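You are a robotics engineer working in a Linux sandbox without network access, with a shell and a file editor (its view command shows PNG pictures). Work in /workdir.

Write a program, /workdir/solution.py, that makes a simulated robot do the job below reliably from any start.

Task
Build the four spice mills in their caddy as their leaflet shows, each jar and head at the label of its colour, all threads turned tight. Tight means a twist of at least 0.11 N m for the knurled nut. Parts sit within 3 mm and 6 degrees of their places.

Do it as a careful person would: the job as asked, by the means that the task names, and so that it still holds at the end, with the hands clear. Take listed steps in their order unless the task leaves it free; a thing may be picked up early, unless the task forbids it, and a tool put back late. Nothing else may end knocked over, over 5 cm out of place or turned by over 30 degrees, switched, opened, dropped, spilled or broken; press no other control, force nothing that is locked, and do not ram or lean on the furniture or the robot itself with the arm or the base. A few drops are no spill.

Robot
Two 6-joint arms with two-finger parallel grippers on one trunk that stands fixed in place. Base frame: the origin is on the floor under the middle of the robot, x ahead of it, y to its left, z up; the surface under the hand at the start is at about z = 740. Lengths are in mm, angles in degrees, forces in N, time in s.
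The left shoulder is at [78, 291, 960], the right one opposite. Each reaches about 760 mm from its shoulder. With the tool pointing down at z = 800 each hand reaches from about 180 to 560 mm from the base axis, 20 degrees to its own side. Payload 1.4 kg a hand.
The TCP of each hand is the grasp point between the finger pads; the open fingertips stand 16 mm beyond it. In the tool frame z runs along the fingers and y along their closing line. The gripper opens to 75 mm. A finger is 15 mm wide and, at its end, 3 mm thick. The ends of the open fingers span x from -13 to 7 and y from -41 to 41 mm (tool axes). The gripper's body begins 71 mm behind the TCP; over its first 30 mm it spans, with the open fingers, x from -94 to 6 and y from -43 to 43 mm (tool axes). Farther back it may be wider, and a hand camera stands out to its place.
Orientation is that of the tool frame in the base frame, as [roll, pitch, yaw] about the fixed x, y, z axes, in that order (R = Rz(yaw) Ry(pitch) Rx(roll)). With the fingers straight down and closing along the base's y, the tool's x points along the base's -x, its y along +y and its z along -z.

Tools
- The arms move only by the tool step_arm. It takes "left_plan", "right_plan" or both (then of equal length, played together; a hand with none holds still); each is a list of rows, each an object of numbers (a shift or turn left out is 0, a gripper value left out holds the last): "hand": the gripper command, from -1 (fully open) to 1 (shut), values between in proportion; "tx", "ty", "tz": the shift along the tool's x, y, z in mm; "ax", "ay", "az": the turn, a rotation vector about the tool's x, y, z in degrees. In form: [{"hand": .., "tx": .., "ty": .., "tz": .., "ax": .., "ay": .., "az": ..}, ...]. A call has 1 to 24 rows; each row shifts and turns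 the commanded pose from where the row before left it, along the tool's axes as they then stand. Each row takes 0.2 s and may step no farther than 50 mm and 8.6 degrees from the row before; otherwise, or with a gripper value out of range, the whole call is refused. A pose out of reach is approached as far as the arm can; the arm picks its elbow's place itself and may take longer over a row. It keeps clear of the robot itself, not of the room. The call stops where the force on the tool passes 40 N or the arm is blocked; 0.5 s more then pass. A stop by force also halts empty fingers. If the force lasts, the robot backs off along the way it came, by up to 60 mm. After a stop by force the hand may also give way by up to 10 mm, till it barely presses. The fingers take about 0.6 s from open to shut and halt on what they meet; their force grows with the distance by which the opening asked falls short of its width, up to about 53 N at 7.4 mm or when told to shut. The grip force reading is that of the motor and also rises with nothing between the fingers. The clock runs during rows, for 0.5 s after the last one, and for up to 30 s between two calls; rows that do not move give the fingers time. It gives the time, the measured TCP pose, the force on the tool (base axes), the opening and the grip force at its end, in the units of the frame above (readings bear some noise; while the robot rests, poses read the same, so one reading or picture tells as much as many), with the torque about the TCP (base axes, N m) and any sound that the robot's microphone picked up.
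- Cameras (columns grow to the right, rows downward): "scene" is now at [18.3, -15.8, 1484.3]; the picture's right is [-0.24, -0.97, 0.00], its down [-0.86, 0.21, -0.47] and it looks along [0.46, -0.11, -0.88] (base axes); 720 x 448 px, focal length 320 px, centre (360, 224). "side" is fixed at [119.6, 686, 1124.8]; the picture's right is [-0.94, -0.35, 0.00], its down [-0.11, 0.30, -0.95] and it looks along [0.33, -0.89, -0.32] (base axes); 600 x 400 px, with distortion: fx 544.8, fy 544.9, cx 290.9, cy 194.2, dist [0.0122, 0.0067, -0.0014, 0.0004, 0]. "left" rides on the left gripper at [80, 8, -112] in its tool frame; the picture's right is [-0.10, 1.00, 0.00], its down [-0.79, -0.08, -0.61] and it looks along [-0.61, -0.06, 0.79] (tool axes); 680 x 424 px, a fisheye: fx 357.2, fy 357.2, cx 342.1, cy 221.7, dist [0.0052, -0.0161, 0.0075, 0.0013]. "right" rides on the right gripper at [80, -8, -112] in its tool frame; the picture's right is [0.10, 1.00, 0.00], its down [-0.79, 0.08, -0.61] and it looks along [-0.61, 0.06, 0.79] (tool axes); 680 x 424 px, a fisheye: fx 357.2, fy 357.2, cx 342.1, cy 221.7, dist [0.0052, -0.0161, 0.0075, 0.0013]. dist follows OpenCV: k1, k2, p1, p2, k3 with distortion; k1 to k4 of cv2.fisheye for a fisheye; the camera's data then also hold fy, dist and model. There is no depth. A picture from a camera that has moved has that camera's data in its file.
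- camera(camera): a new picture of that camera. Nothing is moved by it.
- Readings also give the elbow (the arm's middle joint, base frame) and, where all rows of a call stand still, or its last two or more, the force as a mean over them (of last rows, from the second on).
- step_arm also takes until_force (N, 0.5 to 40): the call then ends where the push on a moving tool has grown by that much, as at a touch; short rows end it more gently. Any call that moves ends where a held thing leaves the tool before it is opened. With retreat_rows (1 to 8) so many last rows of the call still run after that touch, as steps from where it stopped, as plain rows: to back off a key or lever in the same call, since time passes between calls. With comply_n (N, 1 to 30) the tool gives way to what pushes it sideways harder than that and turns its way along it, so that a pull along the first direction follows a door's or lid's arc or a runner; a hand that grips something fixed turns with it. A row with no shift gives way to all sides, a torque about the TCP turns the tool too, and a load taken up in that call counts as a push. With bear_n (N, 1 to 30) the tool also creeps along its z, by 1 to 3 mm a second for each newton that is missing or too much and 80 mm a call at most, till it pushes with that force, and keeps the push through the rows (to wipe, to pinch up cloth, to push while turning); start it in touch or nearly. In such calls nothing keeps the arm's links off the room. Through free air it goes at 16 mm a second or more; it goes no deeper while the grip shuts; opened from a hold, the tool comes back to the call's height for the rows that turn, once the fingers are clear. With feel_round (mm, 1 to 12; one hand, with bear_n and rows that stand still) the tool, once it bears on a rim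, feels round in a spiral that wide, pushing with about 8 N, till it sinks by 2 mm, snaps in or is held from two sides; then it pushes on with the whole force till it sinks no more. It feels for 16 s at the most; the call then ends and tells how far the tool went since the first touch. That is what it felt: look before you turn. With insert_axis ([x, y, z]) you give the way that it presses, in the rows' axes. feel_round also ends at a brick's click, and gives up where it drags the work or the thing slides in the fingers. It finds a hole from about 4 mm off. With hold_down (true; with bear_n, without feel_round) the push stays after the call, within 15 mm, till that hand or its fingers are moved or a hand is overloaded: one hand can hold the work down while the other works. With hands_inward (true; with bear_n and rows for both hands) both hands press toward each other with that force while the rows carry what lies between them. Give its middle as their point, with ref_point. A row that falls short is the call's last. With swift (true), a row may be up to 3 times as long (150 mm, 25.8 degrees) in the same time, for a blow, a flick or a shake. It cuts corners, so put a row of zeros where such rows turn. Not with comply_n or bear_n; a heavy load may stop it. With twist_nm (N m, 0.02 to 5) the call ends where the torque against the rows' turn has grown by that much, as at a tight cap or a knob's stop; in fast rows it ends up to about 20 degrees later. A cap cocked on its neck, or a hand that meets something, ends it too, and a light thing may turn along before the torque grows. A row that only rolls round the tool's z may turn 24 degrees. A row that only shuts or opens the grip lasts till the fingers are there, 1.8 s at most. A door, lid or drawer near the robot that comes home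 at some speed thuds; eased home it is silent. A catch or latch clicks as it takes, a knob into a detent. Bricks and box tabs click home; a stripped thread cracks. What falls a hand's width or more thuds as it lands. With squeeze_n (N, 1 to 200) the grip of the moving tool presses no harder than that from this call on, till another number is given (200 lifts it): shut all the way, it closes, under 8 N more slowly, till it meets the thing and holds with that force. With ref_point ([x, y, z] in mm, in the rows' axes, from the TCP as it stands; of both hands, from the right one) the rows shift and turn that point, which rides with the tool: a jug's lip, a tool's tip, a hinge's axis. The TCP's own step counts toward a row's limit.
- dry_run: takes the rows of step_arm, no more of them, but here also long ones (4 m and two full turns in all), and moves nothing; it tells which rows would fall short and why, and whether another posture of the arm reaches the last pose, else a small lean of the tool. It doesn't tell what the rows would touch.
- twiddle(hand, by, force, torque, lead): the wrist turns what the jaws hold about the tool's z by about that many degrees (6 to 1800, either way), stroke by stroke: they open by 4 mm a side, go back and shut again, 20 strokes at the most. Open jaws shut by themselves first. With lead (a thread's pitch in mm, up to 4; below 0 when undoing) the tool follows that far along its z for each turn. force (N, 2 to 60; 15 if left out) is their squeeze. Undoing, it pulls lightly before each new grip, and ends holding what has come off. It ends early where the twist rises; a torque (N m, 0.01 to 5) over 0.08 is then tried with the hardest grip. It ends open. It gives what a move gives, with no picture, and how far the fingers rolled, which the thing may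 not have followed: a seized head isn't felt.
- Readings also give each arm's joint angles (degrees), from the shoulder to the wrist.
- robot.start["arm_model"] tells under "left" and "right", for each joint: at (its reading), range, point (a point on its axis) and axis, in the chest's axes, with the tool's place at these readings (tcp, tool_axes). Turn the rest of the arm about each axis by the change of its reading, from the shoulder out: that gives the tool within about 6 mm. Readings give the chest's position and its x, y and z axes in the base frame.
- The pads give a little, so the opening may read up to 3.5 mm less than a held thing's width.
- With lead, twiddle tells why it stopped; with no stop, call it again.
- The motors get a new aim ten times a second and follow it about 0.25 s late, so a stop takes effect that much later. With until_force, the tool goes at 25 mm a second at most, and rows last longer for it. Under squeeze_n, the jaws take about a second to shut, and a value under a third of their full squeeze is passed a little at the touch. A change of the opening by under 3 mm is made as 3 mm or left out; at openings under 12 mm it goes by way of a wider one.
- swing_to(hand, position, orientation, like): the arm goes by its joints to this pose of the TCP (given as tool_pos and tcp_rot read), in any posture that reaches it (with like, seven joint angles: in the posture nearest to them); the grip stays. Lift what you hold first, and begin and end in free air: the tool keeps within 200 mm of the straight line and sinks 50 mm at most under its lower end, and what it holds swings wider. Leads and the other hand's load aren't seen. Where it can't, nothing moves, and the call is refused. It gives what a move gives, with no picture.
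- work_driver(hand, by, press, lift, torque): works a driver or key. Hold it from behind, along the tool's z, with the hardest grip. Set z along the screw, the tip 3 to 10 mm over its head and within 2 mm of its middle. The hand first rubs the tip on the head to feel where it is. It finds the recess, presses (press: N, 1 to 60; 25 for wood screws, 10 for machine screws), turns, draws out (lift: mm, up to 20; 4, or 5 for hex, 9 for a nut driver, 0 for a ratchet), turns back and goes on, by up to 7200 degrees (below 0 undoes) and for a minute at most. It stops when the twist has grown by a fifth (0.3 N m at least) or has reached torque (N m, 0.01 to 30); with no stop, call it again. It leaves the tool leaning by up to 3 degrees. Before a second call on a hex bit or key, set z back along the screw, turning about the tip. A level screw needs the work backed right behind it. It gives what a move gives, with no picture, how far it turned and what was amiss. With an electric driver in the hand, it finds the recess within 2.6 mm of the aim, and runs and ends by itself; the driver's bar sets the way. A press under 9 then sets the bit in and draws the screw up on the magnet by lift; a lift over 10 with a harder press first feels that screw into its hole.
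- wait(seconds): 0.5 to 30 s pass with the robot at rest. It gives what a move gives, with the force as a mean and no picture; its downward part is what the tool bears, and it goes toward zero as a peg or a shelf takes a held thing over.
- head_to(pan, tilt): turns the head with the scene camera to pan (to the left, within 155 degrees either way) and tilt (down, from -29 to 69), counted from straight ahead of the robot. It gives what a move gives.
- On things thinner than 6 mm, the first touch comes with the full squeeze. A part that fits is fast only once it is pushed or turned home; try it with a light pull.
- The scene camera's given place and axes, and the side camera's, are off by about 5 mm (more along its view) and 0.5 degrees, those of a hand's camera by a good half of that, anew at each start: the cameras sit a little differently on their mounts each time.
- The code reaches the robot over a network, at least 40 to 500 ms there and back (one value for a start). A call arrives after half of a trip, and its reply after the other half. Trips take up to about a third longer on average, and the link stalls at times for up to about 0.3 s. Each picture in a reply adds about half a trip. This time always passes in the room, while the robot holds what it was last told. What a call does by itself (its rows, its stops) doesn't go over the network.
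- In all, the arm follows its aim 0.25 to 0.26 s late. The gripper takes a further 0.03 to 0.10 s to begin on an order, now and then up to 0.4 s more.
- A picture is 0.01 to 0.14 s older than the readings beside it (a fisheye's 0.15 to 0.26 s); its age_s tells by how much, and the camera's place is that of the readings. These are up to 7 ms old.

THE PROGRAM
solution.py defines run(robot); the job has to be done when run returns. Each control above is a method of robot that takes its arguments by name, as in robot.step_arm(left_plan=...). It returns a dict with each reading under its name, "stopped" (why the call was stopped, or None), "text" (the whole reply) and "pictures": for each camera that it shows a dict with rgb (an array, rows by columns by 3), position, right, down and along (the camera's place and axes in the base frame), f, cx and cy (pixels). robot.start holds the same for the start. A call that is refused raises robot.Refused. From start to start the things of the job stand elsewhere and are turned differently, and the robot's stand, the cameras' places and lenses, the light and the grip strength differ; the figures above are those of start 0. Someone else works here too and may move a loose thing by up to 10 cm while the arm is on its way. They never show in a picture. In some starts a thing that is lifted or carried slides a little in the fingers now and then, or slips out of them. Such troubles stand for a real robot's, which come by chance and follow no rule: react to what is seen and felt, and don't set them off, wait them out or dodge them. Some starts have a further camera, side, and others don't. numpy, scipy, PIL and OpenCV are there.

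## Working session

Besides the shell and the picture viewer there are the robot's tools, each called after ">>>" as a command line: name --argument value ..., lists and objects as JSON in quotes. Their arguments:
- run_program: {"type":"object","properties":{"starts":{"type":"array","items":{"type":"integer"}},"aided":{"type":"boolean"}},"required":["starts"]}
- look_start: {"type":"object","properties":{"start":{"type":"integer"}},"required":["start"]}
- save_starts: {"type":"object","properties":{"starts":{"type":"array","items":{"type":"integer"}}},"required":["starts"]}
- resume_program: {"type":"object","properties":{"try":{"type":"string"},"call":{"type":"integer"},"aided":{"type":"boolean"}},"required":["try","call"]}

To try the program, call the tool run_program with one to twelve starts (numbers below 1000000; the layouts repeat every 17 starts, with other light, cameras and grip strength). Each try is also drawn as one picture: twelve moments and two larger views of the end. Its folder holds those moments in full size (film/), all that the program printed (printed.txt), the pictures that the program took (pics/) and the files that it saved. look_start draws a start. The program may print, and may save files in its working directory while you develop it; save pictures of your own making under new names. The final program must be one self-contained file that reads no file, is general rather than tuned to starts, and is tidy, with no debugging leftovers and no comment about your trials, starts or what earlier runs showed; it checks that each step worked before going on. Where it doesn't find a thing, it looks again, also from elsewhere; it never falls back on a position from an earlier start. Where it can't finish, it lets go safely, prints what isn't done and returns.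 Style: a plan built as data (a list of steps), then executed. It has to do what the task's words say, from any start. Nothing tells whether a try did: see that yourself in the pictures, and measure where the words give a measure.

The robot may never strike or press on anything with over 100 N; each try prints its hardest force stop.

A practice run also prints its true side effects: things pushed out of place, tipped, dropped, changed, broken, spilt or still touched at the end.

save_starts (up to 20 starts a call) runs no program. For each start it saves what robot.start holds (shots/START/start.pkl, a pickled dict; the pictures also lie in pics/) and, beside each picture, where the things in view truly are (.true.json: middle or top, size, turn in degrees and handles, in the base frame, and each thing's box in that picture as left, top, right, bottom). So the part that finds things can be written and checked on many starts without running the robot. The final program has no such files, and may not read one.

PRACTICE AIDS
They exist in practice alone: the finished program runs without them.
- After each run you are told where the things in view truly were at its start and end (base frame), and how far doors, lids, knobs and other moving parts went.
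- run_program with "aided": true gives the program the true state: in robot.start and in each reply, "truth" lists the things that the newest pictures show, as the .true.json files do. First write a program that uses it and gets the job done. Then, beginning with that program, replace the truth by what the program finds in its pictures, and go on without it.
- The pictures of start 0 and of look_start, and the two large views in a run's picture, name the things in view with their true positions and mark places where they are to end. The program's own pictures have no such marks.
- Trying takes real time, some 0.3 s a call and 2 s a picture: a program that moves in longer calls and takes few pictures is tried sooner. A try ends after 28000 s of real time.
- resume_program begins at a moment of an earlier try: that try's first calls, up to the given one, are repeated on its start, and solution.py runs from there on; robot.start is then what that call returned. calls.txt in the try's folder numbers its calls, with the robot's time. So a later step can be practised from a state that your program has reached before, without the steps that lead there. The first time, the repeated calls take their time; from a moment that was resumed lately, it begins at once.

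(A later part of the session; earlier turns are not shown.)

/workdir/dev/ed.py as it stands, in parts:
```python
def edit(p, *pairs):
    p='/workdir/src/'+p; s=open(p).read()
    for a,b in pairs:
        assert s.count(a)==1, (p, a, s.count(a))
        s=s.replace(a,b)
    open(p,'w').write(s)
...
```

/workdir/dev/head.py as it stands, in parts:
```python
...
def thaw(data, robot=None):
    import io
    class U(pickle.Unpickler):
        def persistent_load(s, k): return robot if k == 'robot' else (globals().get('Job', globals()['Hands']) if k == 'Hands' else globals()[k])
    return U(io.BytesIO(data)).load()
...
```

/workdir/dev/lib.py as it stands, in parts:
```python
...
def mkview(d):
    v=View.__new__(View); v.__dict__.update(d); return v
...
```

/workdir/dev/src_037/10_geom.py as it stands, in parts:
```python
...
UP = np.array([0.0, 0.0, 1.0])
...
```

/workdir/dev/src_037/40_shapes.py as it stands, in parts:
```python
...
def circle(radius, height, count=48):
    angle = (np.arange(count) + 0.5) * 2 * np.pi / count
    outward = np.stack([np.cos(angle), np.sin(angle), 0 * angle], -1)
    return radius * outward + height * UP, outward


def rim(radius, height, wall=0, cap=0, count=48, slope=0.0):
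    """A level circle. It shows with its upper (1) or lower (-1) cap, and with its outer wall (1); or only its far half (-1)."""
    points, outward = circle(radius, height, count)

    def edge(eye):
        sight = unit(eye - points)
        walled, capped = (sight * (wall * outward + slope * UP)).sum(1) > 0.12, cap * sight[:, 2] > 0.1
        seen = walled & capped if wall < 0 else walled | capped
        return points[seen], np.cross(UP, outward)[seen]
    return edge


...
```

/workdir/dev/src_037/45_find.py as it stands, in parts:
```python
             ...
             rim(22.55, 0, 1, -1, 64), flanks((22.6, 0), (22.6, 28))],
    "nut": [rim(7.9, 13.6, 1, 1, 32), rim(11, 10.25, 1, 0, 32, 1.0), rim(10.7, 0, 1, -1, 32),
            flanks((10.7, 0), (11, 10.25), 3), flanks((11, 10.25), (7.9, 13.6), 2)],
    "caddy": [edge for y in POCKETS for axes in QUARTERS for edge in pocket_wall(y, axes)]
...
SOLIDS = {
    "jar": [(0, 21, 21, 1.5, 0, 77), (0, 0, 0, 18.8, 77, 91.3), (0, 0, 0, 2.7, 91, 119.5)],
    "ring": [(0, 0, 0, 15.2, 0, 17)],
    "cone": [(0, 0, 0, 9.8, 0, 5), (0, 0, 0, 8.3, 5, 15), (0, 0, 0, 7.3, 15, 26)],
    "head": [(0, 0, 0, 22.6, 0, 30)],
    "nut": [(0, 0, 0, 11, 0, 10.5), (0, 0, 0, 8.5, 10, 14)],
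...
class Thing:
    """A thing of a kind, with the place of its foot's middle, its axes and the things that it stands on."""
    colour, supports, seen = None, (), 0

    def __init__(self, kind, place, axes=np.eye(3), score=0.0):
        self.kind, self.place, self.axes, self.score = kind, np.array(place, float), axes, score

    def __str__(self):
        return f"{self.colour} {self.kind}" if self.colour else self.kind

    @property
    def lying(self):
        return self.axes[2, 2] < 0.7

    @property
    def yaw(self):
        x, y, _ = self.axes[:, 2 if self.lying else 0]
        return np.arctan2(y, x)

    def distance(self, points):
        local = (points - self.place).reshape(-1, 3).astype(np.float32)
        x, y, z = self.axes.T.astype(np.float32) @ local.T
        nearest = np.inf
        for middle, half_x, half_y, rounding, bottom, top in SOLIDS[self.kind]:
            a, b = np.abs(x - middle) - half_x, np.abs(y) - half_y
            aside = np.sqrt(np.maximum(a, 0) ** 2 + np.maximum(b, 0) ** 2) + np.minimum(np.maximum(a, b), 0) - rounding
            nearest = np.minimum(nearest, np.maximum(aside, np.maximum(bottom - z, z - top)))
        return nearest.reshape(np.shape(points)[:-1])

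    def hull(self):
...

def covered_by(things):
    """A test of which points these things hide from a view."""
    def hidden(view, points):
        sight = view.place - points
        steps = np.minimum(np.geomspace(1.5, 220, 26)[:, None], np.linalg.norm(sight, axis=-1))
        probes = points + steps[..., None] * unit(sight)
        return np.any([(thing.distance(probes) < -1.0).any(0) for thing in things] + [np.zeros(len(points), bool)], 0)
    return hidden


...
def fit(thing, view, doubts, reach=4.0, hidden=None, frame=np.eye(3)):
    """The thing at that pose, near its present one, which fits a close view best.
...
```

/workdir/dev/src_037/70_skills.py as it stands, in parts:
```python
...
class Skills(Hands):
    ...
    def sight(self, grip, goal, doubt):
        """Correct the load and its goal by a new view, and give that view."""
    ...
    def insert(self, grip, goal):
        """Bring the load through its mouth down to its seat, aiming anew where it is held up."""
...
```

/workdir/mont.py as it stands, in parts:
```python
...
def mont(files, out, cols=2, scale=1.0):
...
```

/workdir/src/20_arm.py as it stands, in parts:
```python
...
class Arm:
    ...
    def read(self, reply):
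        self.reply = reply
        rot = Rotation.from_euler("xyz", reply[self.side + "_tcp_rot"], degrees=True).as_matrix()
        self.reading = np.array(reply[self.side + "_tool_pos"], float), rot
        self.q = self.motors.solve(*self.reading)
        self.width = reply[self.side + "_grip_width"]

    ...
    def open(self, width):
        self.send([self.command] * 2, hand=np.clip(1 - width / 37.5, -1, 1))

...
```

```bash
cd /workdir; cat src/80_steps.py src/90_run.py; cat dev/doc.txt; cat build.sh; cat dev/head.py dev/main.py
```

```text
# ---------------------------------------------------------------- the steps of the job

ORDER = list(WAYS_IN)


class Job(Skills):
    """The steps of the plan, and what to do when one goes wrong."""

    def __init__(self, robot):
        super().__init__(robot)
        self.caddy, self.tight, self.lost = None, [], []

    def loose(self, kind):
        return [part for part in self.room.parts(kind) if part not in self.mounted(kind)]

    def seat(self, colour, kind, below):
        """The place of a part in the mill of a colour, on the parts below it."""
        goal = Thing(kind, np.zeros(3))
        goal.supports, goal.colour = [self.caddy, *below], colour
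        base = base_of(goal)
        goal.place = base.place + base.axes @ [0, self.pockets[colour] * (kind == "jar"), WAYS_IN[kind].seat]
        goal.axes = base.axes
        return goal

    def grips_on(self, thing, beside=None):
        return grips_on(self.room, self.arms, thing, self.room.without(thing) if beside is None else beside)

    def clear_way(self):
        """Move to the front those loose parts that the built mills would put out of reach."""
        built = []
        for colour in COLOURS:
            jar = self.seat(colour, "jar", [])
            built += [jar, self.seat(colour, "head", [jar])]
        for part in [part for kind in ORDER[1:] for part in self.loose(kind) if not part.lying]:
            later = least_cost(self.grips_on(part, self.room.without(part, *self.room.parts("jar")) + built))
            takes = self.grips_on(part) if later > 5.5 else {}
            if least_cost(takes) < later - 2.5:
                stops = stops_for(self.room, self.arms, part, self.room.without(part) + built)
                _, take, put, stop = cheapest((*best_pair(takes, there), stop) for stop, there in stops)
                note('CLEAR', part, part.place, round(later, 1), round(least_cost(takes), 1), stop and stop.place)  #DEV
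                if take:
                    self.take(part, take)
                    self.set_down(put, stop)

    def next_pair(self, kind):
        """The loose part and the seat for it that are the easiest now."""
        parts = self.loose(kind)
        goals = [self.seat(colour, kind, mill) for colour, mill in self.mills.items() if len(mill) == ORDER.index(kind)]
        if not parts:
            raise Trouble(f"no loose {kind} is known")
        takes, gives = [self.grips_on(part) for part in parts], [self.grips_on(goal) for goal in goals]
        costs = np.array([[min(best_pair(take, give)[0], least_cost(take) + least_cost(give) + 8)
                           + 12 * part.lying + 10 * HOPELESS * (part.colour not in (None, goal.colour))
                           for goal, give in zip(goals, gives)] for part, take in zip(parts, takes)])
        row, column = min(zip(*linear_sum_assignment(costs)), key=lambda pair: costs[pair])
        return parts[row], goals[column]

    def fetch(self, part, goal):
        """Take a part in a grip that serves its goal, by way of the table if need be; gives the grip for the goal."""
        self.stand_up(part)
        for _ in range(3):
            take, give, end = plan_carry(self.room, self.arms, part, goal)
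            note('CARRY', part, part.place, 'to', goal.colour, take.arm.side, 'lean', round(take.lean), [(round(np.arctan2(-g.rot[0, 1], g.rot[1, 1]) / DEG), g.rise, round(g.cost, 1)) for g in (take, give)], round(give.arc / DEG), '' if end is goal else end.place)  #DEV
            self.take(part, take)
            if end is goal:
                return give
            self.set_down(give, end)
        raise Trouble(f"no grip brings the {part} to its place")

    def best_grip(self, thing):
        grips = self.grips_on(thing).values()
        if not grips:
            raise Trouble(f"no arm gets at the {thing}")
        return min(grips, key=lambda grip: grip.cost)

    def mounted(self, kind):
        return [part for mill in self.mills.values() for part in mill if part.kind == kind]

    def mount(self, kind, count):
        """See to it that so many parts of a kind are in their places."""
        while len(self.mounted(kind)) < count:
            part, goal = self.next_pair(kind)
            give = self.fetch(part, goal)
            if kind == "nut":
                self.start_thread(give, goal)
            else:
                self.insert(give, goal)
                self.let_go(give.arm, goal)
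            give.arm.glide(*give.pose(goal, 30))
            if not self.sits_right(give.arm.look(), part, NEAR):
                raise Trouble(f"the {part} does not sit right")
            self.unchecked = None
            self.leave(goal, give)

    def tighten(self, count):
        """See to it that so many nuts are on their spindles and tight."""
        self.mount("nut", count)
        for nut in [nut for nut in self.mounted("nut") if nut not in self.tight]:
            grip = self.grip = self.best_grip(nut)
            note('TIGHTEN', grip.arm.side, 'lean', round(grip.lean), round(np.arctan2(-grip.rot[0, 1], grip.rot[1, 1]) / DEG), 'arc', round(grip.arc / DEG), round(grip.cost, 1))  #DEV
            self.travel(grip.arm, *grip.pose(nut, grip.rise), grip.opening)
            self.seating(grip.arm.look(), nut, ROUGH)
            for rise in (45, 4):
                grip.arm.glide(*grip.pose(nut, rise))
            twist = self.turn_tight(nut, grip)
            print(f"The {nut.supports[1].colour} mill's nut is tight at {twist:.2f} N m.")
            self.tight.append(nut)
            self.leave(nut, grip)

    def put_aside(self, arm):
        """Put what the hand carries on a bare spot."""
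        x, _, z = self.load.axes[:, 2]
        lean = 10 * round(np.arctan2(-x, -z) / DEG / 10)
        _, put, stop = plan_landing(self.room, {arm.side: arm}, self.carried, {(arm.side, lean): self.grip})
        note('ASIDE', self.carried, lean, put.lean, round(put.cost, 1), stop.place, stop.axes[:, 2])  #DEV
        self.set_down(put, stop)

    def stand_up(self, part):
        """Stand a part on the table again if it has fallen over."""
        for _ in range(3):
            if part.lying:
                take, put, stop = plan_landing(self.room, self.arms, part, self.grips_on(part))
                note('RIGHT', part, part.place, round(part.yaw / DEG), take.arm.side, 'lean', take.lean, put.lean, round(take.cost, 1), round(put.cost, 1), stop.place, stop.lying, round(stop.yaw / DEG))  #DEV
                self.take(part, take)
                self.set_down(put, stop)
        if part.lying:
            raise Trouble(f"the {part} could not be stood up")

    def free_hand(self):
        """Let the working hand draw up, empty."""
        arm = self.busy
        if arm is None:
            return
        part = self.carried
        if part is None:
            arm.open(arm.width + 14)
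        elif self.threaded or not self.holds(arm, part.kind):
            seated = self.over is not None and self.over.supports
            self.let_go(arm, self.over if seated else stood(part.kind, self.in_hand(arm).place))
            self.lost += [] if seated else [part]
        self.over = None
        self.withdraw(arm)
        if self.carried:
            self.put_aside(arm)

    def examine(self, part):
        """Judge a part in its seat from other sides: leave it, take it off again or give it up as lost."""
        views, verdicts = [], []
        for _ in range(3):
            for view in self.look_at(part.place + 10 * UP, views, 200):
                views.append(view)
                try:
                    verdicts.append(self.sits_right(view, part, ROUGH))
                except Missing:
                    pass
            if sum(verdicts) == 2:
                break
        note('examined', part, verdicts)  #DEV
        if 2 * sum(verdicts) <= len(verdicts):
            if verdicts:
                self.take(part, self.best_grip(part))
            else:
                part.place[2], part.supports = TABLE, ()
                self.lost.append(part)
            for mill in self.mills.values():
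                mill[:] = [other for other in mill if other is not part]
        self.unchecked = None

    def find_caddy_again(self):
        """Find where the caddy stands now, and move with it what it holds."""
        def moved(thing, caddy):
            rot = caddy.axes @ self.caddy.axes.T
            return Thing(thing.kind, caddy.place + rot @ (thing.place - self.caddy.place), rot @ thing.axes)

        views, held = [], [part for mill in self.mills.values() for part in mill]
        for y in (-180, -60, 60, 180) * 2:
            place = self.caddy.place + self.caddy.axes @ [0, y, FLOOR]
            views += self.look_at(place, nearby(views, place, 350), 280)
        found = find_caddy(views, 0)
        trials = [Thing("caddy", found.place + found.axes[:, 1] * y, found.axes) for y in POCKETS[:3] - POCKETS[1]]
        trials = [refine(trial, views, 4, hidden=covered_by([moved(part, trial) for part in held])) for trial in trials]
        found = max(trials, key=lambda trial: trial.score)
        note('caddy again', found.place - self.caddy.place, [t.score for t in trials])  #DEV
        if found.score < SURE["caddy"]:
            raise Trouble("the caddy was not found")
        for thing in [*held, self.caddy]:
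            now = moved(thing, found)
            thing.place, thing.axes = now.place, now.axes

    def recover(self, trouble):
        """Free the hand, and find what has gone astray."""
        if self.grip:
            self.room.failed.append(self.grip)
        missing = trouble.thing if isinstance(trouble, Missing) else None
        if missing in self.room.things and missing.kind in ORDER and missing in self.loose(missing.kind):
            self.lost.append(missing)
        self.free_hand()
        if missing in self.mounted("nut") and missing not in self.tight:
            self.unchecked = missing
        if missing not in (None, self.unchecked) and (missing.supports or missing is self.caddy):
            self.find_caddy_again()
        if self.unchecked:
            self.examine(self.unchecked)
            self.free_hand()
        while self.lost:
            self.search(self.lost[0])
            self.lost.pop(0)
        for part in [part for kind in ORDER for part in self.loose(kind) if part.lying]:
            if least_cost(self.grips_on(part)) < 5:
                self.stand_up(part)

    def perform(self, action, *details):
        """Do one step, and try again from a safe state when it goes wrong."""
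        trouble, self.room.failed = None, []
        for _ in range(7):
            try:
                if trouble:
                    self.recover(trouble)
                getattr(self, action)(*details)
                return
            except Trouble as new:
                trouble = new
                print(f"{action}: {trouble}")
                note('TROUBLE', trouble)  #DEV
                checkpoint(self); DEV.get('halt') and 1 / 0  #DEV
        raise trouble

    def give_up(self):
        """Put down what is in hand and draw back, as far as that can be done."""
        for _ in range(3):
            try:
                self.free_hand()
                self.park()
                return
            except Trouble as trouble:
                print(trouble)

    def undone(self):
        missing = [f"the {colour} mill's {kind}" for colour, mill in self.mills.items() for kind in ORDER[len(mill):]]
        slack = [nut for nut in self.mounted("nut") if nut not in self.tight]
        return missing + [f"tightening the {nut.supports[1].colour} mill's nut" for nut in slack]


MILLS = (1, 2, 3, 4)
PLAN = ([("survey",)]
        + [step for count in MILLS for step in (("clear_way",), ("mount", "jar", count))]
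        + [("mount", kind, count) for kind in ("ring", "cone", "head") for count in MILLS]
        + [step for count in MILLS for step in (("mount", "nut", count), ("tighten", count))]
        + [("park",)])


def run(robot):
    job = Job(robot)
    try:
        for step in PLAN:
            job.perform(*step)
    except Exception as trouble:
        print(f"Giving up: {trouble}")
        job.give_up()
        print("Not done:", ", ".join(job.undone()) or "drawing the hands back")
    else:
        print("All four mills are built and their nuts are tight.")
"""Build the four spice mills in their caddy: jars, rings, cones, heads and nuts, in the leaflet's order.

The hand cameras first look round the table; from these views the arms are calibrated and all things are found by their
outlines. Each part is then taken and brought to its seat under the hand's camera, and looked at once it is let go.
The nuts are turned down stroke by stroke till the twist rises. PLAN, at the end, lists the steps.
"""
#!/bin/bash
# build.sh [RUN CALL] : dev helpers + library + dev/main.py (resumes from runs/RUN/state_CALL.pkl if given)
cd /workdir; cat dev/head.py src/[1-8]*.py ${MAIN:-dev/main.py} > solution.py
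if [ -n "$1" ]; then echo "RESUME = ('$1', $2)" >> solution.py; else echo "RESUME = None" >> solution.py; fi
python -m py_compile solution.py
import pickle, os, copy, time as _time
import numpy as np
np.set_printoptions(precision=2, suppress=True, linewidth=220, legacy='1.25')
DEV = {'calls': 0, 'n': 0}
def note(*a):
    if DEV.get('quiet'): return
    if DEV.get('stdout'): print(*a); return
    with open('log.txt', 'a') as f: print(f"[{DEV['calls']}]", *a, file=f)
class Counted:
    def __init__(s, r): s.r = r; s.start = r.start; s.Refused = r.Refused
    def __getattr__(s, k):
        f = getattr(s.r, k)
        def g(**kw):
            out = f(**kw); DEV['calls'] += 1; return out
        return g
def slim(v):
    return {k: x for k, x in vars(v).items() if k not in ('field', 'mask')}
def freeze(o):
    "object graph -> plain data, so that it can be read under another module name"
    import io
    class P(pickle.Pickler):
        def persistent_id(s, x):
            if isinstance(x, type) and x.__name__ in ('Thing', 'Arm', 'Chain', 'Room', 'Hands', 'Job', 'View', 'Grip', 'Mill'): return x.__name__
            if type(x).__name__ in ('Counted', 'FakeRobot', 'SimRobot'): return 'robot'
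    b = io.BytesIO(); P(b).dump(o); return b.getvalue()
def thaw(data, robot=None):
    import io
    class U(pickle.Unpickler):
        def persistent_load(s, k): return robot if k == 'robot' else (globals().get('Job', globals()['Hands']) if k == 'Hands' else globals()[k])
    return U(io.BytesIO(data)).load()
def checkpoint(job):
    open(f"state_{DEV['calls']:04d}.pkl", 'wb').write(freeze(job))
    pickle.dump(DEV.get('trace', []), open('trace.pkl', 'wb'))
def snap(tag, view, *things):
    "picture with outlines"
    import cv2
    os.makedirs('snaps', exist_ok=True); DEV['n'] += 1
    U = []
    for t in things:
        pts, _ = outline(OUTLINES[t.kind], (view.place - t.place) @ t.axes); U.append(view.project(t.place + pts @ t.axes.T))
    c = (U[0].min(0) + U[0].max(0)) / 2; r = max(60, (U[0].max(0) - U[0].min(0)).max() * .75)
    s = 330 / (2 * r); M = np.array([[-s, 0, 165 + s * c[0]], [0, -s, 165 + s * c[1]]])
    im = cv2.warpAffine((255 * (view.rgb / 255.) ** .7).astype(np.uint8), M, (330, 330), flags=cv2.INTER_CUBIC)[..., ::-1].copy()
    for u, col in zip(U, ((0, 255, 255), (255, 0, 255), (0, 255, 0), (255, 255, 0))):
        for p in u @ M[:, :2].T + M[:, 2]:
            if np.abs(p).max() < 1000: cv2.circle(im, (int(p[0] * 16), int(p[1] * 16)), 10, col, -1, cv2.LINE_AA, 4)
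    cv2.putText(im, f"{DEV['calls']} {tag}", (3, 12), 0, .42, (0, 255, 0))
    name = f"snaps/{DEV['calls']:04d}_{DEV['n']:03d}_{tag.replace(' ', '_')}"
    cv2.imwrite(name + '.png', im)
    open(name + '.pkl', 'wb').write(freeze((slim(view), things)))
def resume(robot, run, call):
    DEV['calls'] = call
    job = thaw(open(f'/workdir/runs/{run}/state_{call:04d}.pkl', 'rb').read(), Counted(robot))
    if run.startswith('022'):
        for a in job.arms.values(): a.friction, a.mass = np.ones(6), 0.0
        job.room.area = AREA
    for a in job.arms.values():
        o = 1 if a.side == 'left' else -1; a.mate = Thing("arm", (60, -300 * o, 860), about_z(-40 * DEG * o))
    return job
def felt(arm):
    r = arm.reply; s = arm.side
    extra = [k + str(v) for k, v in r.items() if not (k.startswith(('left', 'right', 'chest', 'head')) or k in ('time', 'text', 'pictures', 'stopped'))]
    return f"F{np.array(r[s + '_ft_force'])} Mz{r[s + '_moment'][2]} w{arm.width} g{r[s + '_grasp_force']} {extra or ''}"


def run(robot):
    job = resume(robot, *RESUME) if RESUME else Job(Counted(robot)); first = job.step if RESUME else 0
    t0 = _time.time()
    try:
        for job.step in range(first, len(PLAN)):
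            checkpoint(job)
            note('STEP', job.step, PLAN[job.step], 'robot time', job.arms['right'].reply['time'], 'real', round(_time.time() - t0))
            job.perform(*PLAN[job.step])
    except Trouble as trouble:
        note('GAVE UP', trouble)
        job.give_up()
        print("Not done:", len(job.undone()))
    else:
        checkpoint(job); note('DONE', 'robot time', job.arms['right'].reply['time'], 'real', round(_time.time() - t0)); print('done')
```

```bash
cd /workdir; ls runs | tail -20; ls runs/037_start67; ls runs/037_start67/pics | head -6; ls runs/037_start67/pics | wc -l; sed -n 1,4p runs/037_start67/calls.txt | cut -c1-600; cat runs/037_start67/printed.txt; cat runs/037_start67/pics/$(ls runs/037_start67/pics | grep json | sed -n 30p); cat dev/pz.py; ls dev
```

```text
034_start8
035_start0
035_start13
035_start14
035_start2
035_start7
035_start8
036_start0
037_start61
037_start62
037_start63
037_start64
037_start65
037_start66
037_start67
037_start68
037_start69
037_start70
037_start71
037_start72
calls.txt
film
film.png
pics
printed.txt
solution.py
000_left.json
000_left.png
000_right.json
000_right.png
000_scene.json
000_scene.png
712
1 0.8 s swing_to
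2 4.8 s step_arm
3 5.6 s swing_to
4 9.8 s step_arm
mount: the cone is not where it was
mount: the right arm was stopped: stopped in row 5 (right hand): the held thing left the tool; the commanded pose is now the measured one
mount: the nut does not take its thread
mount: the nut has swung in the fingers
mount: the nut cannot be found
mount: the nut has swung in the fingers
mount: the nut cannot be found
mount: the nut has swung in the fingers
Giving up: the nut has swung in the fingers
Not done: the blue mill's nut, the red mill's nut, the black mill's nut, tightening the green mill's nut
{"position": [463.3, 215.3, 929.2], "right": [0.3456, 0.9373, 0.0451], "down": [0.3293, -0.1661, 0.9294], "along": [0.8787, -0.3063, -0.3661], "f": 357.2, "cx": 342.1, "cy": 221.7, "fy": 357.2, "dist": [0.0052, -0.0161, 0.0075, 0.0013], "model": "fisheye", "age_s": 0.203}# pz.py RUN_startS first last cols : zoom on the fingertips
import sys,glob,cv2,json,numpy as np
sys.path.insert(0,'/workdir'); from mont import mont
I=[]
for f in sorted(glob.glob(f'/workdir/runs/{sys.argv[1]}/pics/*.png'),key=lambda f:int(f.split('/')[-1].split('_')[0])):
    n=int(f.split('/')[-1].split('_')[0])
    if int(sys.argv[2])<=n<=int(sys.argv[3]):
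        im=cv2.imread(f)[::-1,::-1][190:330,280:400].copy(); im=(255*(im/255.)**.6).astype(np.uint8); im=cv2.resize(im,None,fx=1.75,fy=1.75,interpolation=cv2.INTER_CUBIC)
        cv2.putText(im,str(n),(3,16),0,.55,(0,255,0),2); I.append(im)
mont(I,'/workdir/v/a.png',int(sys.argv[4]))
an1.py
an3.py
b1.py
b2.py
ba0.py
base0.py
c1.py
c2.py
c3.py
cal1.py
cal2.py
cal3.py
cal4.py
cal5.py
cam.py
d1.py
d2.py
d3.py
d4.py
d5.py
doc.txt
e1.py
e10.py
e11.py
e12.py
e13.py
e14.py
e15.py
e16.py
e2.py
e3.py
e4.py
e5.py
e6.py
e7.py
e8.py
e9.py
ed.py
f1.py
f2.py
final.py
final_037.py
fit0.py
fr1.py
fr2.py
g1.py
g2.py
h1.py
h2.py
head.py
j1.py
j2.py
j3.py
j4.py
j5.py
kin.py
kin0.py
l1.py
l2.py
l3.py
lf.py
lg.sh
lib.py
lint.py
ly.py
ly2.py
ly3.py
m1.py
m_cad.py
m_drop.py
m_lie.py
ma.py
main.py
o1.py
o2.py
p1.py
p2.py
p3.py
plot.py
pm.py
pr.py
pz.py
q1.py
q2.py
q3.py
rf.py
s1.py
s2.py
sm.py
sn.py
src_022b
src_025
src_032
src_037
src_old
st.py
st1.py
t1.py
t2.py
t3.py
t4.py
t5.py
tw.py
tw2.py
w1.py
w2.py
w3.py
w4.py
w5.py
w6.py
w7.py
z1.py
z2.py
z3.py
z4.py
z5.py
```

```bash
cd /workdir; cat dev/m_drop.py; cat dev/lib.py; cat dev/p3.py; cat dev/rf.py; cat dev/ed.py; nproc; free -g | head -2; df -h /workdir | tail -1
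```

```text
def tip_over(job, part, drop):
    "let the part go so far aslant that it falls over"
    beside = job.room.without(part); over = 60 if part.kind != 'jar' else 90
    takes = grips_on(job.room, job.arms, part, beside, np.arange(0, 51, 10))
    legs = []; rng = np.random.default_rng(int(abs(part.place[0]) * 4))
    for spot in free_spots(job.room, beside, max(TOPS[part.kind][0] / 2, 30)):
        for heading in rng.uniform(0, 2 * np.pi, 5):
            if part.kind == 'jar':
                stop = laid(part.kind, spot, heading); there = grips_on(job.room, job.arms, stop, beside); legs.append((*best_pair(takes, there), stop))
            else:
                for put in grips_on(job.room, job.arms, stood(part.kind, spot), beside, [-30, -20]).values():
                    take = takes.get((put.arm.side, put.lean + over))
                    if take: legs.append((take.cost + put.cost + rng.uniform(0, 3), take, put, Thing(part.kind, spot + 9 * UP, turn(over * DEG * put.rot[:, 1]))))
                break
    cost, take, put, stop = min(legs, key=lambda leg: leg[0], default=[0, None, None, None])
    if take is None: raise Trouble('no way to tip')
    note('TIP', part, part.place, round(cost, 1), stop.place, round(stop.yaw / DEG), take.lean)
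    job.take(part, take)
    job.bring(put, stop, 45)
    tcp, rot = job.tool_for(stop, put.rot)
    put.arm.glide(tcp + drop * UP, rot)
    job.let_go(put.arm, stop); job.leave(stop, put)
    part.place, part.axes = np.r_[stop.place[:2], TABLE], np.eye(3)


def run(robot):
    import traceback
    job = resume(robot, *RESUME) if RESUME else Job(Counted(robot))
    if not RESUME: job.step = 0; job.perform('survey')
    Job.nothing = lambda self: None
    for job.step, (kind, k, drop) in list(enumerate([('cone', 0, 3), ('cone', 1, 12), ('jar', 0, 6)]))[job.step:]:
        checkpoint(job)
        part = sorted(job.loose(kind), key=lambda t: np.hypot(t.place[0] - 350, t.place[1]))[k]
        try:
            tip_over(job, part, drop)
        except Trouble as e:
            note('TIP FAILED', e); job.free_hand(); continue
        job.lost.append(part); checkpoint(job)
        first = [Trouble('test')]
        def once():
            if first: raise first.pop()
            job.stand_up(part)
        job.once = once
        Job.once = lambda self: once(); del job.once
        try:
            job.perform('once'); note('STOOD', part, part.place, part.axes[:, 2]); print('stood', kind)
        except Trouble as e:
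            print('FAILED', kind, e); note('FAILED', e); job.lost = []; job.give_up(); return
    for step in PLAN[1:9]: job.perform(*step)
    job.find_caddy_again()
    job.park()
import os; os.environ['OMP_NUM_THREADS']='1'
import pickle, glob, json, sys, time
sys.path.insert(0,'/workdir'); sys.path.insert(0,'/workdir/dev')
exec(open('/workdir/dev/head.py').read()); DEV['stdout']=True
for f in sorted(glob.glob('/workdir/src/*.py')): exec(compile(open(f).read(),f,'exec'))
exec(open("/workdir/dev/main.py").read())
cv2.setNumThreads(1)
from mont import mont
from plot import plot
np.set_printoptions(precision=2,suppress=True,linewidth=200)
class FakeRobot:
    def __init__(s,n): s.start=pickle.load(open(f'/workdir/shots/{n%17}/start.pkl','rb'))
def mkview(d):
    v=View.__new__(View); v.__dict__.update(d); return v
def truth(n):
    T={}
    for f in glob.glob(f'/workdir/shots/{n%17}/pics/*.true.json'):
        for t in json.load(open(f))['things']: T[(t['name'],tuple(t['centre']))]=t
    return list(T.values())
def save(name,rgb): cv2.imwrite('/workdir/v/'+name+'.png',np.clip(rgb[...,::-1] if rgb.ndim==3 else rgb,0,255).astype(np.uint8))

def load(run,n=23):
    "calibrated views + arms of a survey log (cached)"
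    st=int(run.split('start')[1]); f=f'/workdir/runs/{run}/cal2.pkl'
    arms={s:Arm(FakeRobot(st),s) for s in ('left','right')}
    V=[mkview(v) for v in pickle.load(open(f'/workdir/runs/{run}/log.pkl','rb'))[0]]
    if not os.path.exists(f):
        calibrate(arms,V[:n])
        for v in V[n:]:
            a=arms[v.side]; v.tcp,v.tool=a.chain.pose(v.joints+a.offsets); v.place=v.tcp+v.tool@a.mount[0]; v.axes=v.tool@a.mount[1]
        pickle.dump(([(v.tcp,v.tool,v.place,v.axes) for v in V],{s:(a.offsets,a.mount,a.chain.tilt,a.chain.shift) for s,a in arms.items()}),open(f,'wb'))
    P,C=pickle.load(open(f,'rb'))
    for v,p in zip(V,P): v.tcp,v.tool,v.place,v.axes=p
    for s,a in arms.items(): a.offsets,a.mount,a.chain.tilt,a.chain.shift=C[s]
    return V,arms
def bright(rgb,g=.7): return (255*(rgb/255.)**g).astype(np.uint8)
def overlay(v,edges,place,axes=np.eye(3),r=50,size=330,centre=None,dots=True):
    pts,_=outline(edges,(v.place-place)@axes); uv=v.project(place+pts@axes.T)
    c=(uv.min(0)+uv.max(0))/2 if centre is None else v.project(centre)
    if r is None: r=(uv.max(0)-uv.min(0)).max()*.6+4
    s=size/(2*r); M=np.array([[-s,0,size/2+s*c[0]],[0,-s,size/2+s*c[1]]])
    im=cv2.warpAffine(bright(v.rgb),M,(size,size),flags=cv2.INTER_CUBIC)[...,::-1].copy()
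    if dots:
        for p in uv@M[:,:2].T+M[:,2]: cv2.circle(im,(int(p[0]*16),int(p[1]*16)),14,(0,255,255),-1,cv2.LINE_AA,4)
    return im
def snaps(run,key=''):
    out=[]
    for f in sorted(glob.glob(f'/workdir/runs/{run}/snaps/*{key}*.pkl')):
        d,things=thaw(open(f,'rb').read()); out.append((os.path.basename(f)[:-4],mkview(d),things))
    return out
from s1 import *
import lib
def fresh(run):
    j=next(s for s in (state(run,k) for k in range(1,9)) if hasattr(s,"pockets")); j.over=None; j.threaded=False
    c=j.caddy
    for a in j.arms.values(): o = 1 if a.side == 'left' else -1; a.mate = Thing('arm', (60, -300 * o, 860), about_z(-40 * DEG * o))
    j.room.things=[t for t in j.room.things if t.kind!='wall']+[Thing("wall", c.place + c.axes @ [x, y, 0], c.axes @ about_z(yaw * DEG)) for x, y, yaw in Room.WALLS]
    def take(t,g): j.carried=t; j.room.things.remove(t); out.append(f"{t.kind[0]}{g.arm.side[0].upper()}{g.lean:.0f}:{g.cost:.0f}")
    def let_go(g,goal):
        t=j.carried; t.place,t.axes,t.supports=goal.place,goal.axes,goal.supports; j.room.things.append(t); out[-1]+=f"/{g.cost:.0f}"+('' if goal.supports else '*')
        if t.supports: j.mills[goal.colour].append(t)
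    j.take=take; j.let_go=lambda *a:0; j.set_down=j.insert=j.start_thread=let_go
    j.seating=lambda *a:(0,0); j.leave=j.travel=j.park=lambda *a:0; j.turn_tight=lambda n,g: out.append(f"T{g.lean:.0f}/{g.arc/DEG:.0f}")
    for a in j.arms.values(): a.glide=a.look=lambda *a:0
    return j
lib.note=lambda *a:0
out=[]
for n in sys.argv[1:]:
    out=[]; j=fresh(n); t0=time.time()
    try:
        for s in PLAN[1:]: getattr(j,s[0])(*s[1:])
    except Trouble as e: out.append(f'FAIL {e}')
    print(n,f'{time.time()-t0:.0f}s',*out,flush=True)
# refit 'load' snaps with the present outlines: rf.py RUN_startS pattern
from s1 import *
import lib
for run in sys.argv[2:]:
  for f in sorted(glob.glob(f'/workdir/runs/{run}/snaps/{sys.argv[1]}.pkl')):
    d,things=thaw(open(f,'rb').read()); v=mkview(d); t=things[0]
    eye=(v.place-t.place)@t.axes
    if eye[2]>SOLIDS[t.kind][min(1,len(SOLIDS[t.kind])-1)][5]+20 and t.kind=='jar' or (t.kind!='jar' and eye[2]>50): continue
    a=fit(t,v,(1.2,.4,1.2,.4,2,0),3,frame=v.tool)
    b=fit_slid(t,v) if a.score<0.85 or t.kind=='cone' else a
    print(run,f.split('/')[-1],'eye z',eye[2].round(),*[((x.place-t.place)@v.tool, round(turn_of(v.tool.T@x.axes@t.axes.T@v.tool)[1]/DEG,1),round(x.score,2)) for x in ((a,b) if b is not a else (a,))])
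def edit(p, *pairs):
    p='/workdir/src/'+p; s=open(p).read()
    for a,b in pairs:
        assert s.count(a)==1, (p, a, s.count(a))
        s=s.replace(a,b)
    open(p,'w').write(s)
def between(p, a, b, new):
    p='/workdir/src/'+p; s=open(p).read()
    assert s.count(a)==1, (a, s.count(a)); i=s.index(a); k=s.index(b,i+1) if b else len(s)
    open(p,'w').write(s[:i]+new+s[k:])
2
               total        used        free      shared  buff/cache   available
Mem:               3           0           3           0           0           3
/dev/vda        252G   20G   62G  25% /
```

```bash
cd /workdir; ls runs/037_start67/pics | grep png | sed 's/.png//' | sort -n | tail -130 | tr '\n' ' '; cat dev/pm.py; cat dev/s1.py
```

```text
876_right 878_right 881_right 886_left 888_left 890_left 894_right 897_right 899_right 902_right 904_right 906_right 909_right 912_right 915_right 918_right 920_right 925_left 929_right 931_right 934_right 936_right 938_right 944_left 947_left 951_left 954_left 957_left 959_left 961_left 966_right 968_right 970_right 973_right 979_left 982_left 989_right 991_right 993_right 995_right 997_right 1002_left 1004_left 1008_right 1010_right 1012_right 1014_right 1016_right 1018_right 1020_right 1022_right 1024_right 1027_right 1029_right 1031_right 1039_right 1042_right 1044_right 1053_right 1057_right 1059_right 1062_right 1065_right 1067_right 1069_right 1071_right 1073_right 1078_left 1083_right 1085_right 1087_right 1089_right 1091_right 1093_right 1095_right 1097_right 1099_right 1101_right 1103_right 1105_right 1107_right 1110_right 1112_right 1114_right 1117_right 1119_right 1121_right 1124_right 1128_left 1130_left 1134_right 1136_right 1139_right 1141_right 1143_right 1148_left 1152_right 1155_right 1160_left 1162_left 1164_left 1166_left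 1168_left 1170_left 1172_left 1175_left 1177_left 1180_left 1185_right 1188_right 1191_right 1193_right 1198_left 1202_right 1204_right 1206_right 1208_right 1210_right 1212_right 1214_right 1222_right 1225_right 1227_right 1236_right 1239_right 1242_right 1252_right 1255_right 1258_right 1267_right # pm.py RUN_startS first last [cols scale] : montage of the program's pictures, turned upright
import sys,glob,cv2,json,numpy as np
sys.path.insert(0,'/workdir'); from mont import mont
I=[]
for f in sorted(glob.glob(f'/workdir/runs/{sys.argv[1]}/pics/*.png'),key=lambda f:int(f.split('/')[-1].split('_')[0])):
    n=int(f.split('/')[-1].split('_')[0])
    if int(sys.argv[2])<=n<=int(sys.argv[3]):
        im=cv2.imread(f)[::-1,::-1][:340,130:550].copy(); im=(255*(im/255.)**.7).astype(np.uint8); d=json.load(open(f[:-3]+'json'))
        cv2.putText(im,f"{f.split('/')[-1][:-4]} {np.round(d['position']).astype(int).tolist()}",(3,16),0,.55,(0,255,0),2); I.append(im)
mont(I,'/workdir/v/a.png',int(sys.argv[4]) if len(sys.argv)>4 else 4,float(sys.argv[5]) if len(sys.argv)>5 else .75)
from lib import *
def state(run,k=-1):
    f=sorted(glob.glob(f'/workdir/runs/{run}/state_*.pkl'))[k]; return thaw(open(f,'rb').read())
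def views(run): return [mkview(d) for d in thaw(open(f'/workdir/runs/{run}/views.pkl','rb').read())]
if __name__=='__main__':
  for run in sorted(glob.glob('/workdir/runs/011_start*')):
    run=run.split('/')[-1]; n=int(run.split('start')[1])
    if not glob.glob(f'/workdir/runs/{run}/state_*.pkl'): continue
    j=state(run); T=truth(n); A=[];B=[];bad=[];dy=[]
    for t in j.room.things:
        c=[u for u in T if u['name'].endswith(t.kind)]
        if not c: continue
        u=min(c,key=lambda u:np.hypot(*(t.place[:2]-u['centre'][:2]))); A.append(t.place[:2]); B.append(u['centre'][:2])
        name={'sea':'blue','pink':'red','pepper':'black','dill':'green'}.get(u['name'].split()[0],u['name'].split()[0])
        if t.colour and name!=t.colour: bad.append(u['name'])
        if t.kind=='jar': dy.append(wrap(t.yaw/DEG-u['yaw'],90))
    A=np.array(A);B=np.array(B); M,_=cv2.estimateAffinePartial2D(A,B,ransacReprojThreshold=4); e=np.linalg.norm(A@M[:,:2].T+M[:,2]-B,axis=1)
    print(n,len(A),'err',e.mean().round(2),e.max().round(1),'scale',np.hypot(*M[0,:2]).round(4),'yaw',np.array(dy)+np.degrees(M[1,0]),bad,list(j.pockets),'min score',{k:round(min(t.score for t in j.room.things if t.kind==k),2) for k in TOPS})
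```

```bash
cd /workdir/dev; cat > /tmp/z.py <<'E'
import cv2,numpy as np,sys,glob
sys.path.insert(0,'/workdir'); from mont import mont
I=[]
for n in (973,1027,1029,1031,1039,1042,1044,1053,1057,1059,1062,1065):
    f=glob.glob(f'/workdir/runs/037_start67/pics/{n}_*.png')[0]
    im=cv2.imread(f)[::-1,::-1][120:330,235:445].copy(); im=(255*(im/255.)**.6).astype(np.uint8); im=cv2.resize(im,None,fx=1.5,fy=1.5,interpolation=cv2.INTER_CUBIC)
    cv2.putText(im,str(n),(3,16),0,.55,(0,255,0),2); I.append(im)
mont(I,'/workdir/v/a.png',4)
E
python /tmp/z.py; sed -n '960,975p' ../runs/037_start67/calls.txt
```

```text
960 1874.3 s camera
961 1875.8 s step_arm
962 1875.9 s camera
963 1877.5 s step_arm
964 1877.5 s camera
965 1885.1 s step_arm
966 1886.1 s step_arm
967 1886.2 s camera
968 1888.9 s step_arm
969 1889.0 s camera
970 1891.3 s step_arm
971 1891.5 s camera
972 1893.1 s step_arm
973 1894.5 s step_arm
974 1896.1 s step_arm
975 1898.5 s step_arm
```

View /workdir/v/a.png

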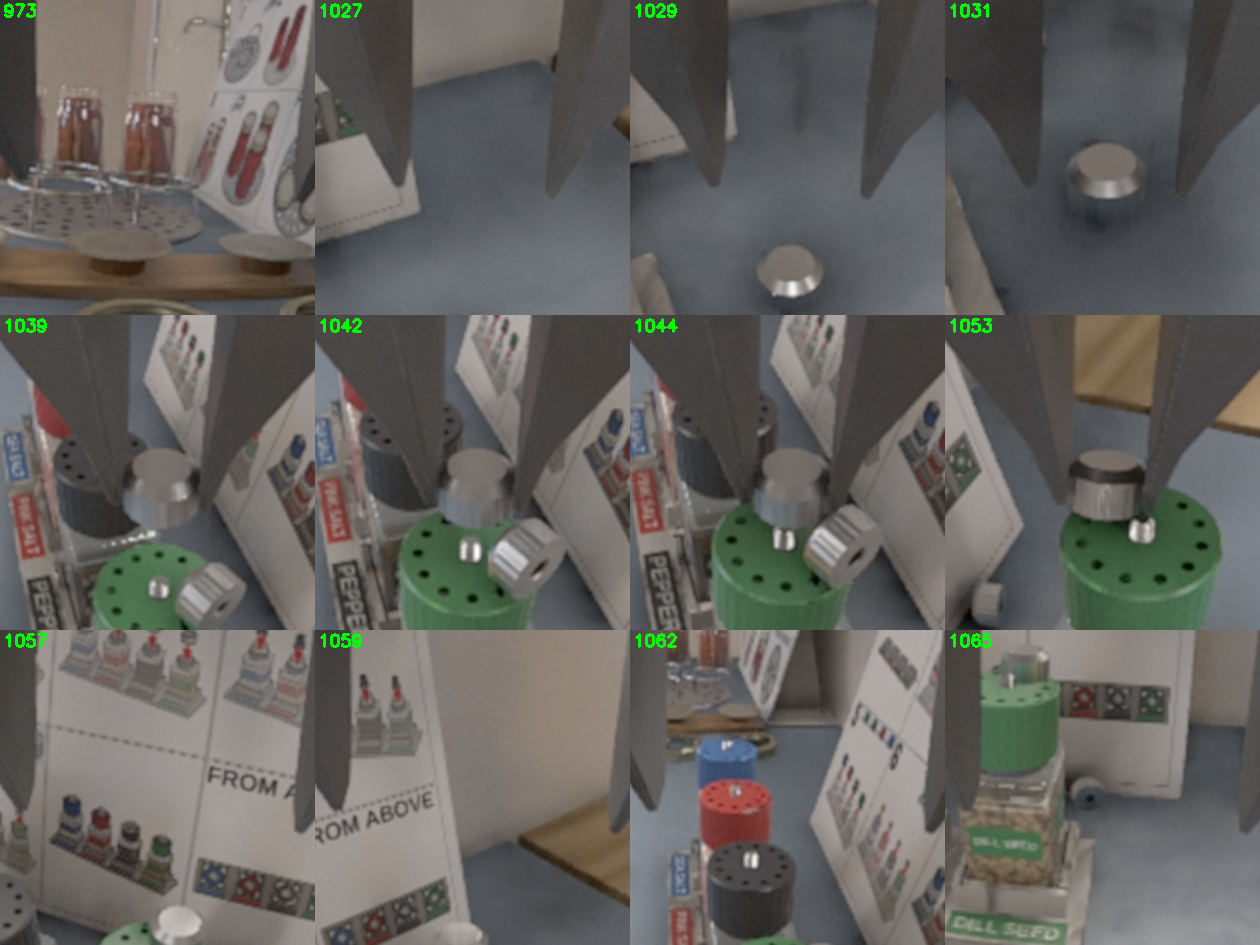

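```bash
cd /workdir/dev; ls ../runs/037_start67/pics | grep png | sed 's/.png//' | sort -n | awk -F_ '$1>770 && $1<880' | tr '\n' ' '; sed -i 's/for n in (.*):/for n in (806,808,810,813,816,818,821,824,827,830,833,836,839,842,845,848,851,854,857,860):/' /tmp/z.py; python pz.py 037_start67 770 882 8
```

```text
774_right 777_right 780_right 786_right 788_right 792_right 794_right 801_right 803_right 811_right 814_right 816_right 824_right 827_right 830_right 838_right 842_right 844_right 847_right 850_right 852_right 854_right 856_right 858_right 863_left 867_right 869_right 871_right 873_right 876_right 878_right 
```

View /workdir/v/a.png

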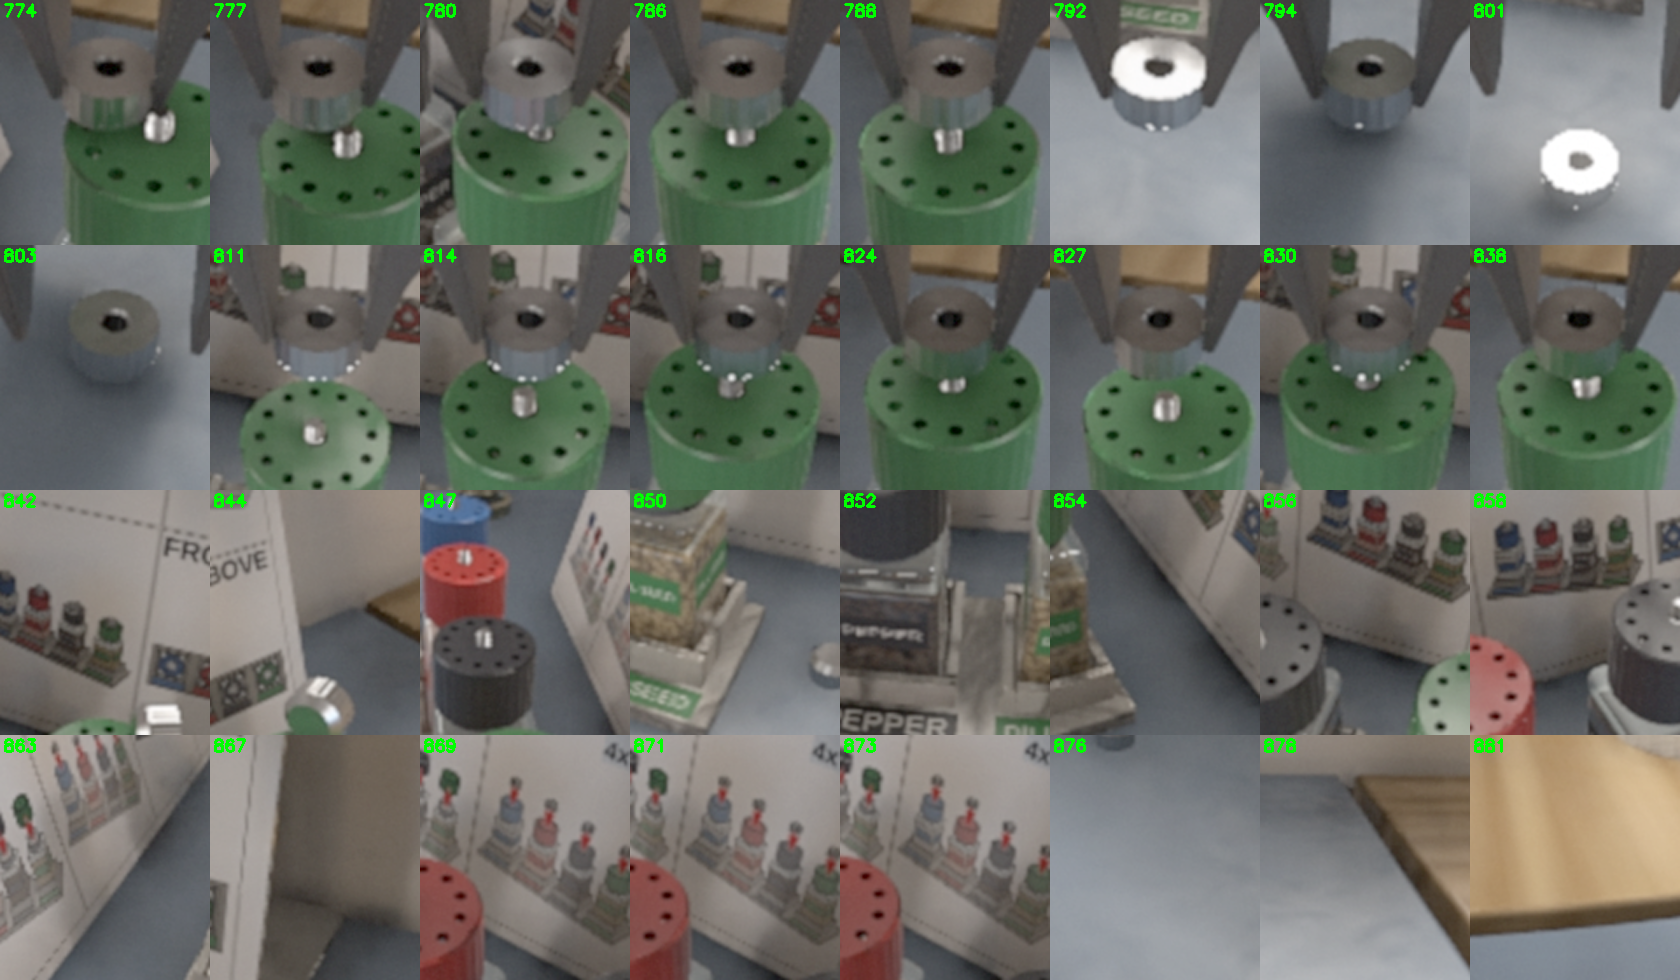

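```bash
cd /workdir/dev; cat > /tmp/e.py <<'E'
from ed import *
edit('40_shapes.py',
('''def rim(radius, height, wall=0, cap=0, count=48, slope=0.0):
    """A level circle. It shows with its upper (1) or lower (-1) cap, and with its outer wall (1); or only its far half (-1)."""
''','''def rim(radius, height, wall=0, cap=0, count=48, slopes=(0,)):
    """A level circle. It shows with its upper (1) or lower (-1) cap, and with its outer walls (1); or only its far half (-1)."""
'''),
('''        walled, capped = (sight * (wall * outward + slope * UP)).sum(1) > 0.12, cap * sight[:, 2] > 0.1
''','''        walled = wall * (sight * outward).sum(1) + np.outer(slopes, sight[:, 2]).max(0) > 0.12
        capped = cap * sight[:, 2] > 0.1
'''))
edit('45_find.py',
('''    "nut": [rim(7.9, 13.6, 1, 1, 32), rim(11, 10.25, 1, 0, 32, 1.0), rim(10.7, 0, 1, -1, 32),
''','''    "nut": [rim(7.9, 13.6, 1, 1, 32, [1]), rim(11, 10.25, 1, 0, 32, [0, 1]), rim(10.7, 0, 1, -1, 32), rim(3, 0, 0, -1, 16),
'''),
('''    @property
    def lying(self):
        return self.axes[2, 2] < 0.7
''','''    @property
    def fallen(self):
        return self.axes[2, 2] < 0.7

    @property
    def lying(self):
        return abs(self.axes[2, 2]) < 0.7

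    @property
    def length(self):
        return SOLIDS[self.kind][-1][5]
'''),
('''def covered_by(things):''','''def upturned(thing):
    """A thing the other way up."""
    return Thing(thing.kind, thing.place + thing.length * thing.axes[:, 2], thing.axes * [-1, 1, -1])


def covered_by(things):'''))
E
PYTHONPATH=. python /tmp/e.py
cat > u1.py <<'E'
# upright vs upturned scores on 'spot' snaps
from s1 import *
import lib
kind=sys.argv[1]; R=[]
for run in sorted(glob.glob('/workdir/runs/032_start*')):
  fs=sorted(glob.glob(f'{run}/snaps/*spot_{kind}*.pkl'))
  for f in fs[::int(sys.argv[2])]:
    d,things=thaw(open(f,'rb').read()); v=mkview(d); t=things[0]
    if t.place[2]>750 or len(things)>1: continue
    a=fit(t,v,(2,2,2,0,0,0),6); b=fit(upturned(t),v,(2,2,2,0,0,0),6)
    R.append((np.linalg.norm(v.place-t.place),a.score,b.score,b.score-a.score))
R=np.array(R); np.set_printoptions(precision=2,suppress=True)
print(len(R)); print(R[np.argsort(-R[:,3])][:12]); print(np.percentile(R,[0,5,50,95,100],axis=0))
E
time python u1.py nut 1
```

```text
133
[[270.76   1.36   1.28  -0.09]
 [191.26   1.21   1.05  -0.16]
 [232.93   1.31   1.15  -0.16]
 [181.18   1.42   1.25  -0.17]
 [210.89   1.36   1.19  -0.18]
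 [196.99   1.42   1.24  -0.18]
 [207.26   1.52   1.3   -0.22]
 [207.78   1.3    1.08  -0.22]
 [269.61   1.66   1.42  -0.24]
 [157.22   1.28   1.04  -0.24]
 [161.08   1.62   1.36  -0.26]
 [160.69   1.41   1.12  -0.29]]
[[151.4    1.02   0.53  -0.92]
 [153.11   1.24   0.7   -0.74]
 [186.54   1.5    1.03  -0.47]
 [238.45   1.77   1.34  -0.22]
 [289.54   1.92   1.42  -0.09]]
real	0m12.057s
user	0m10.830s
sys	0m0.708s
```

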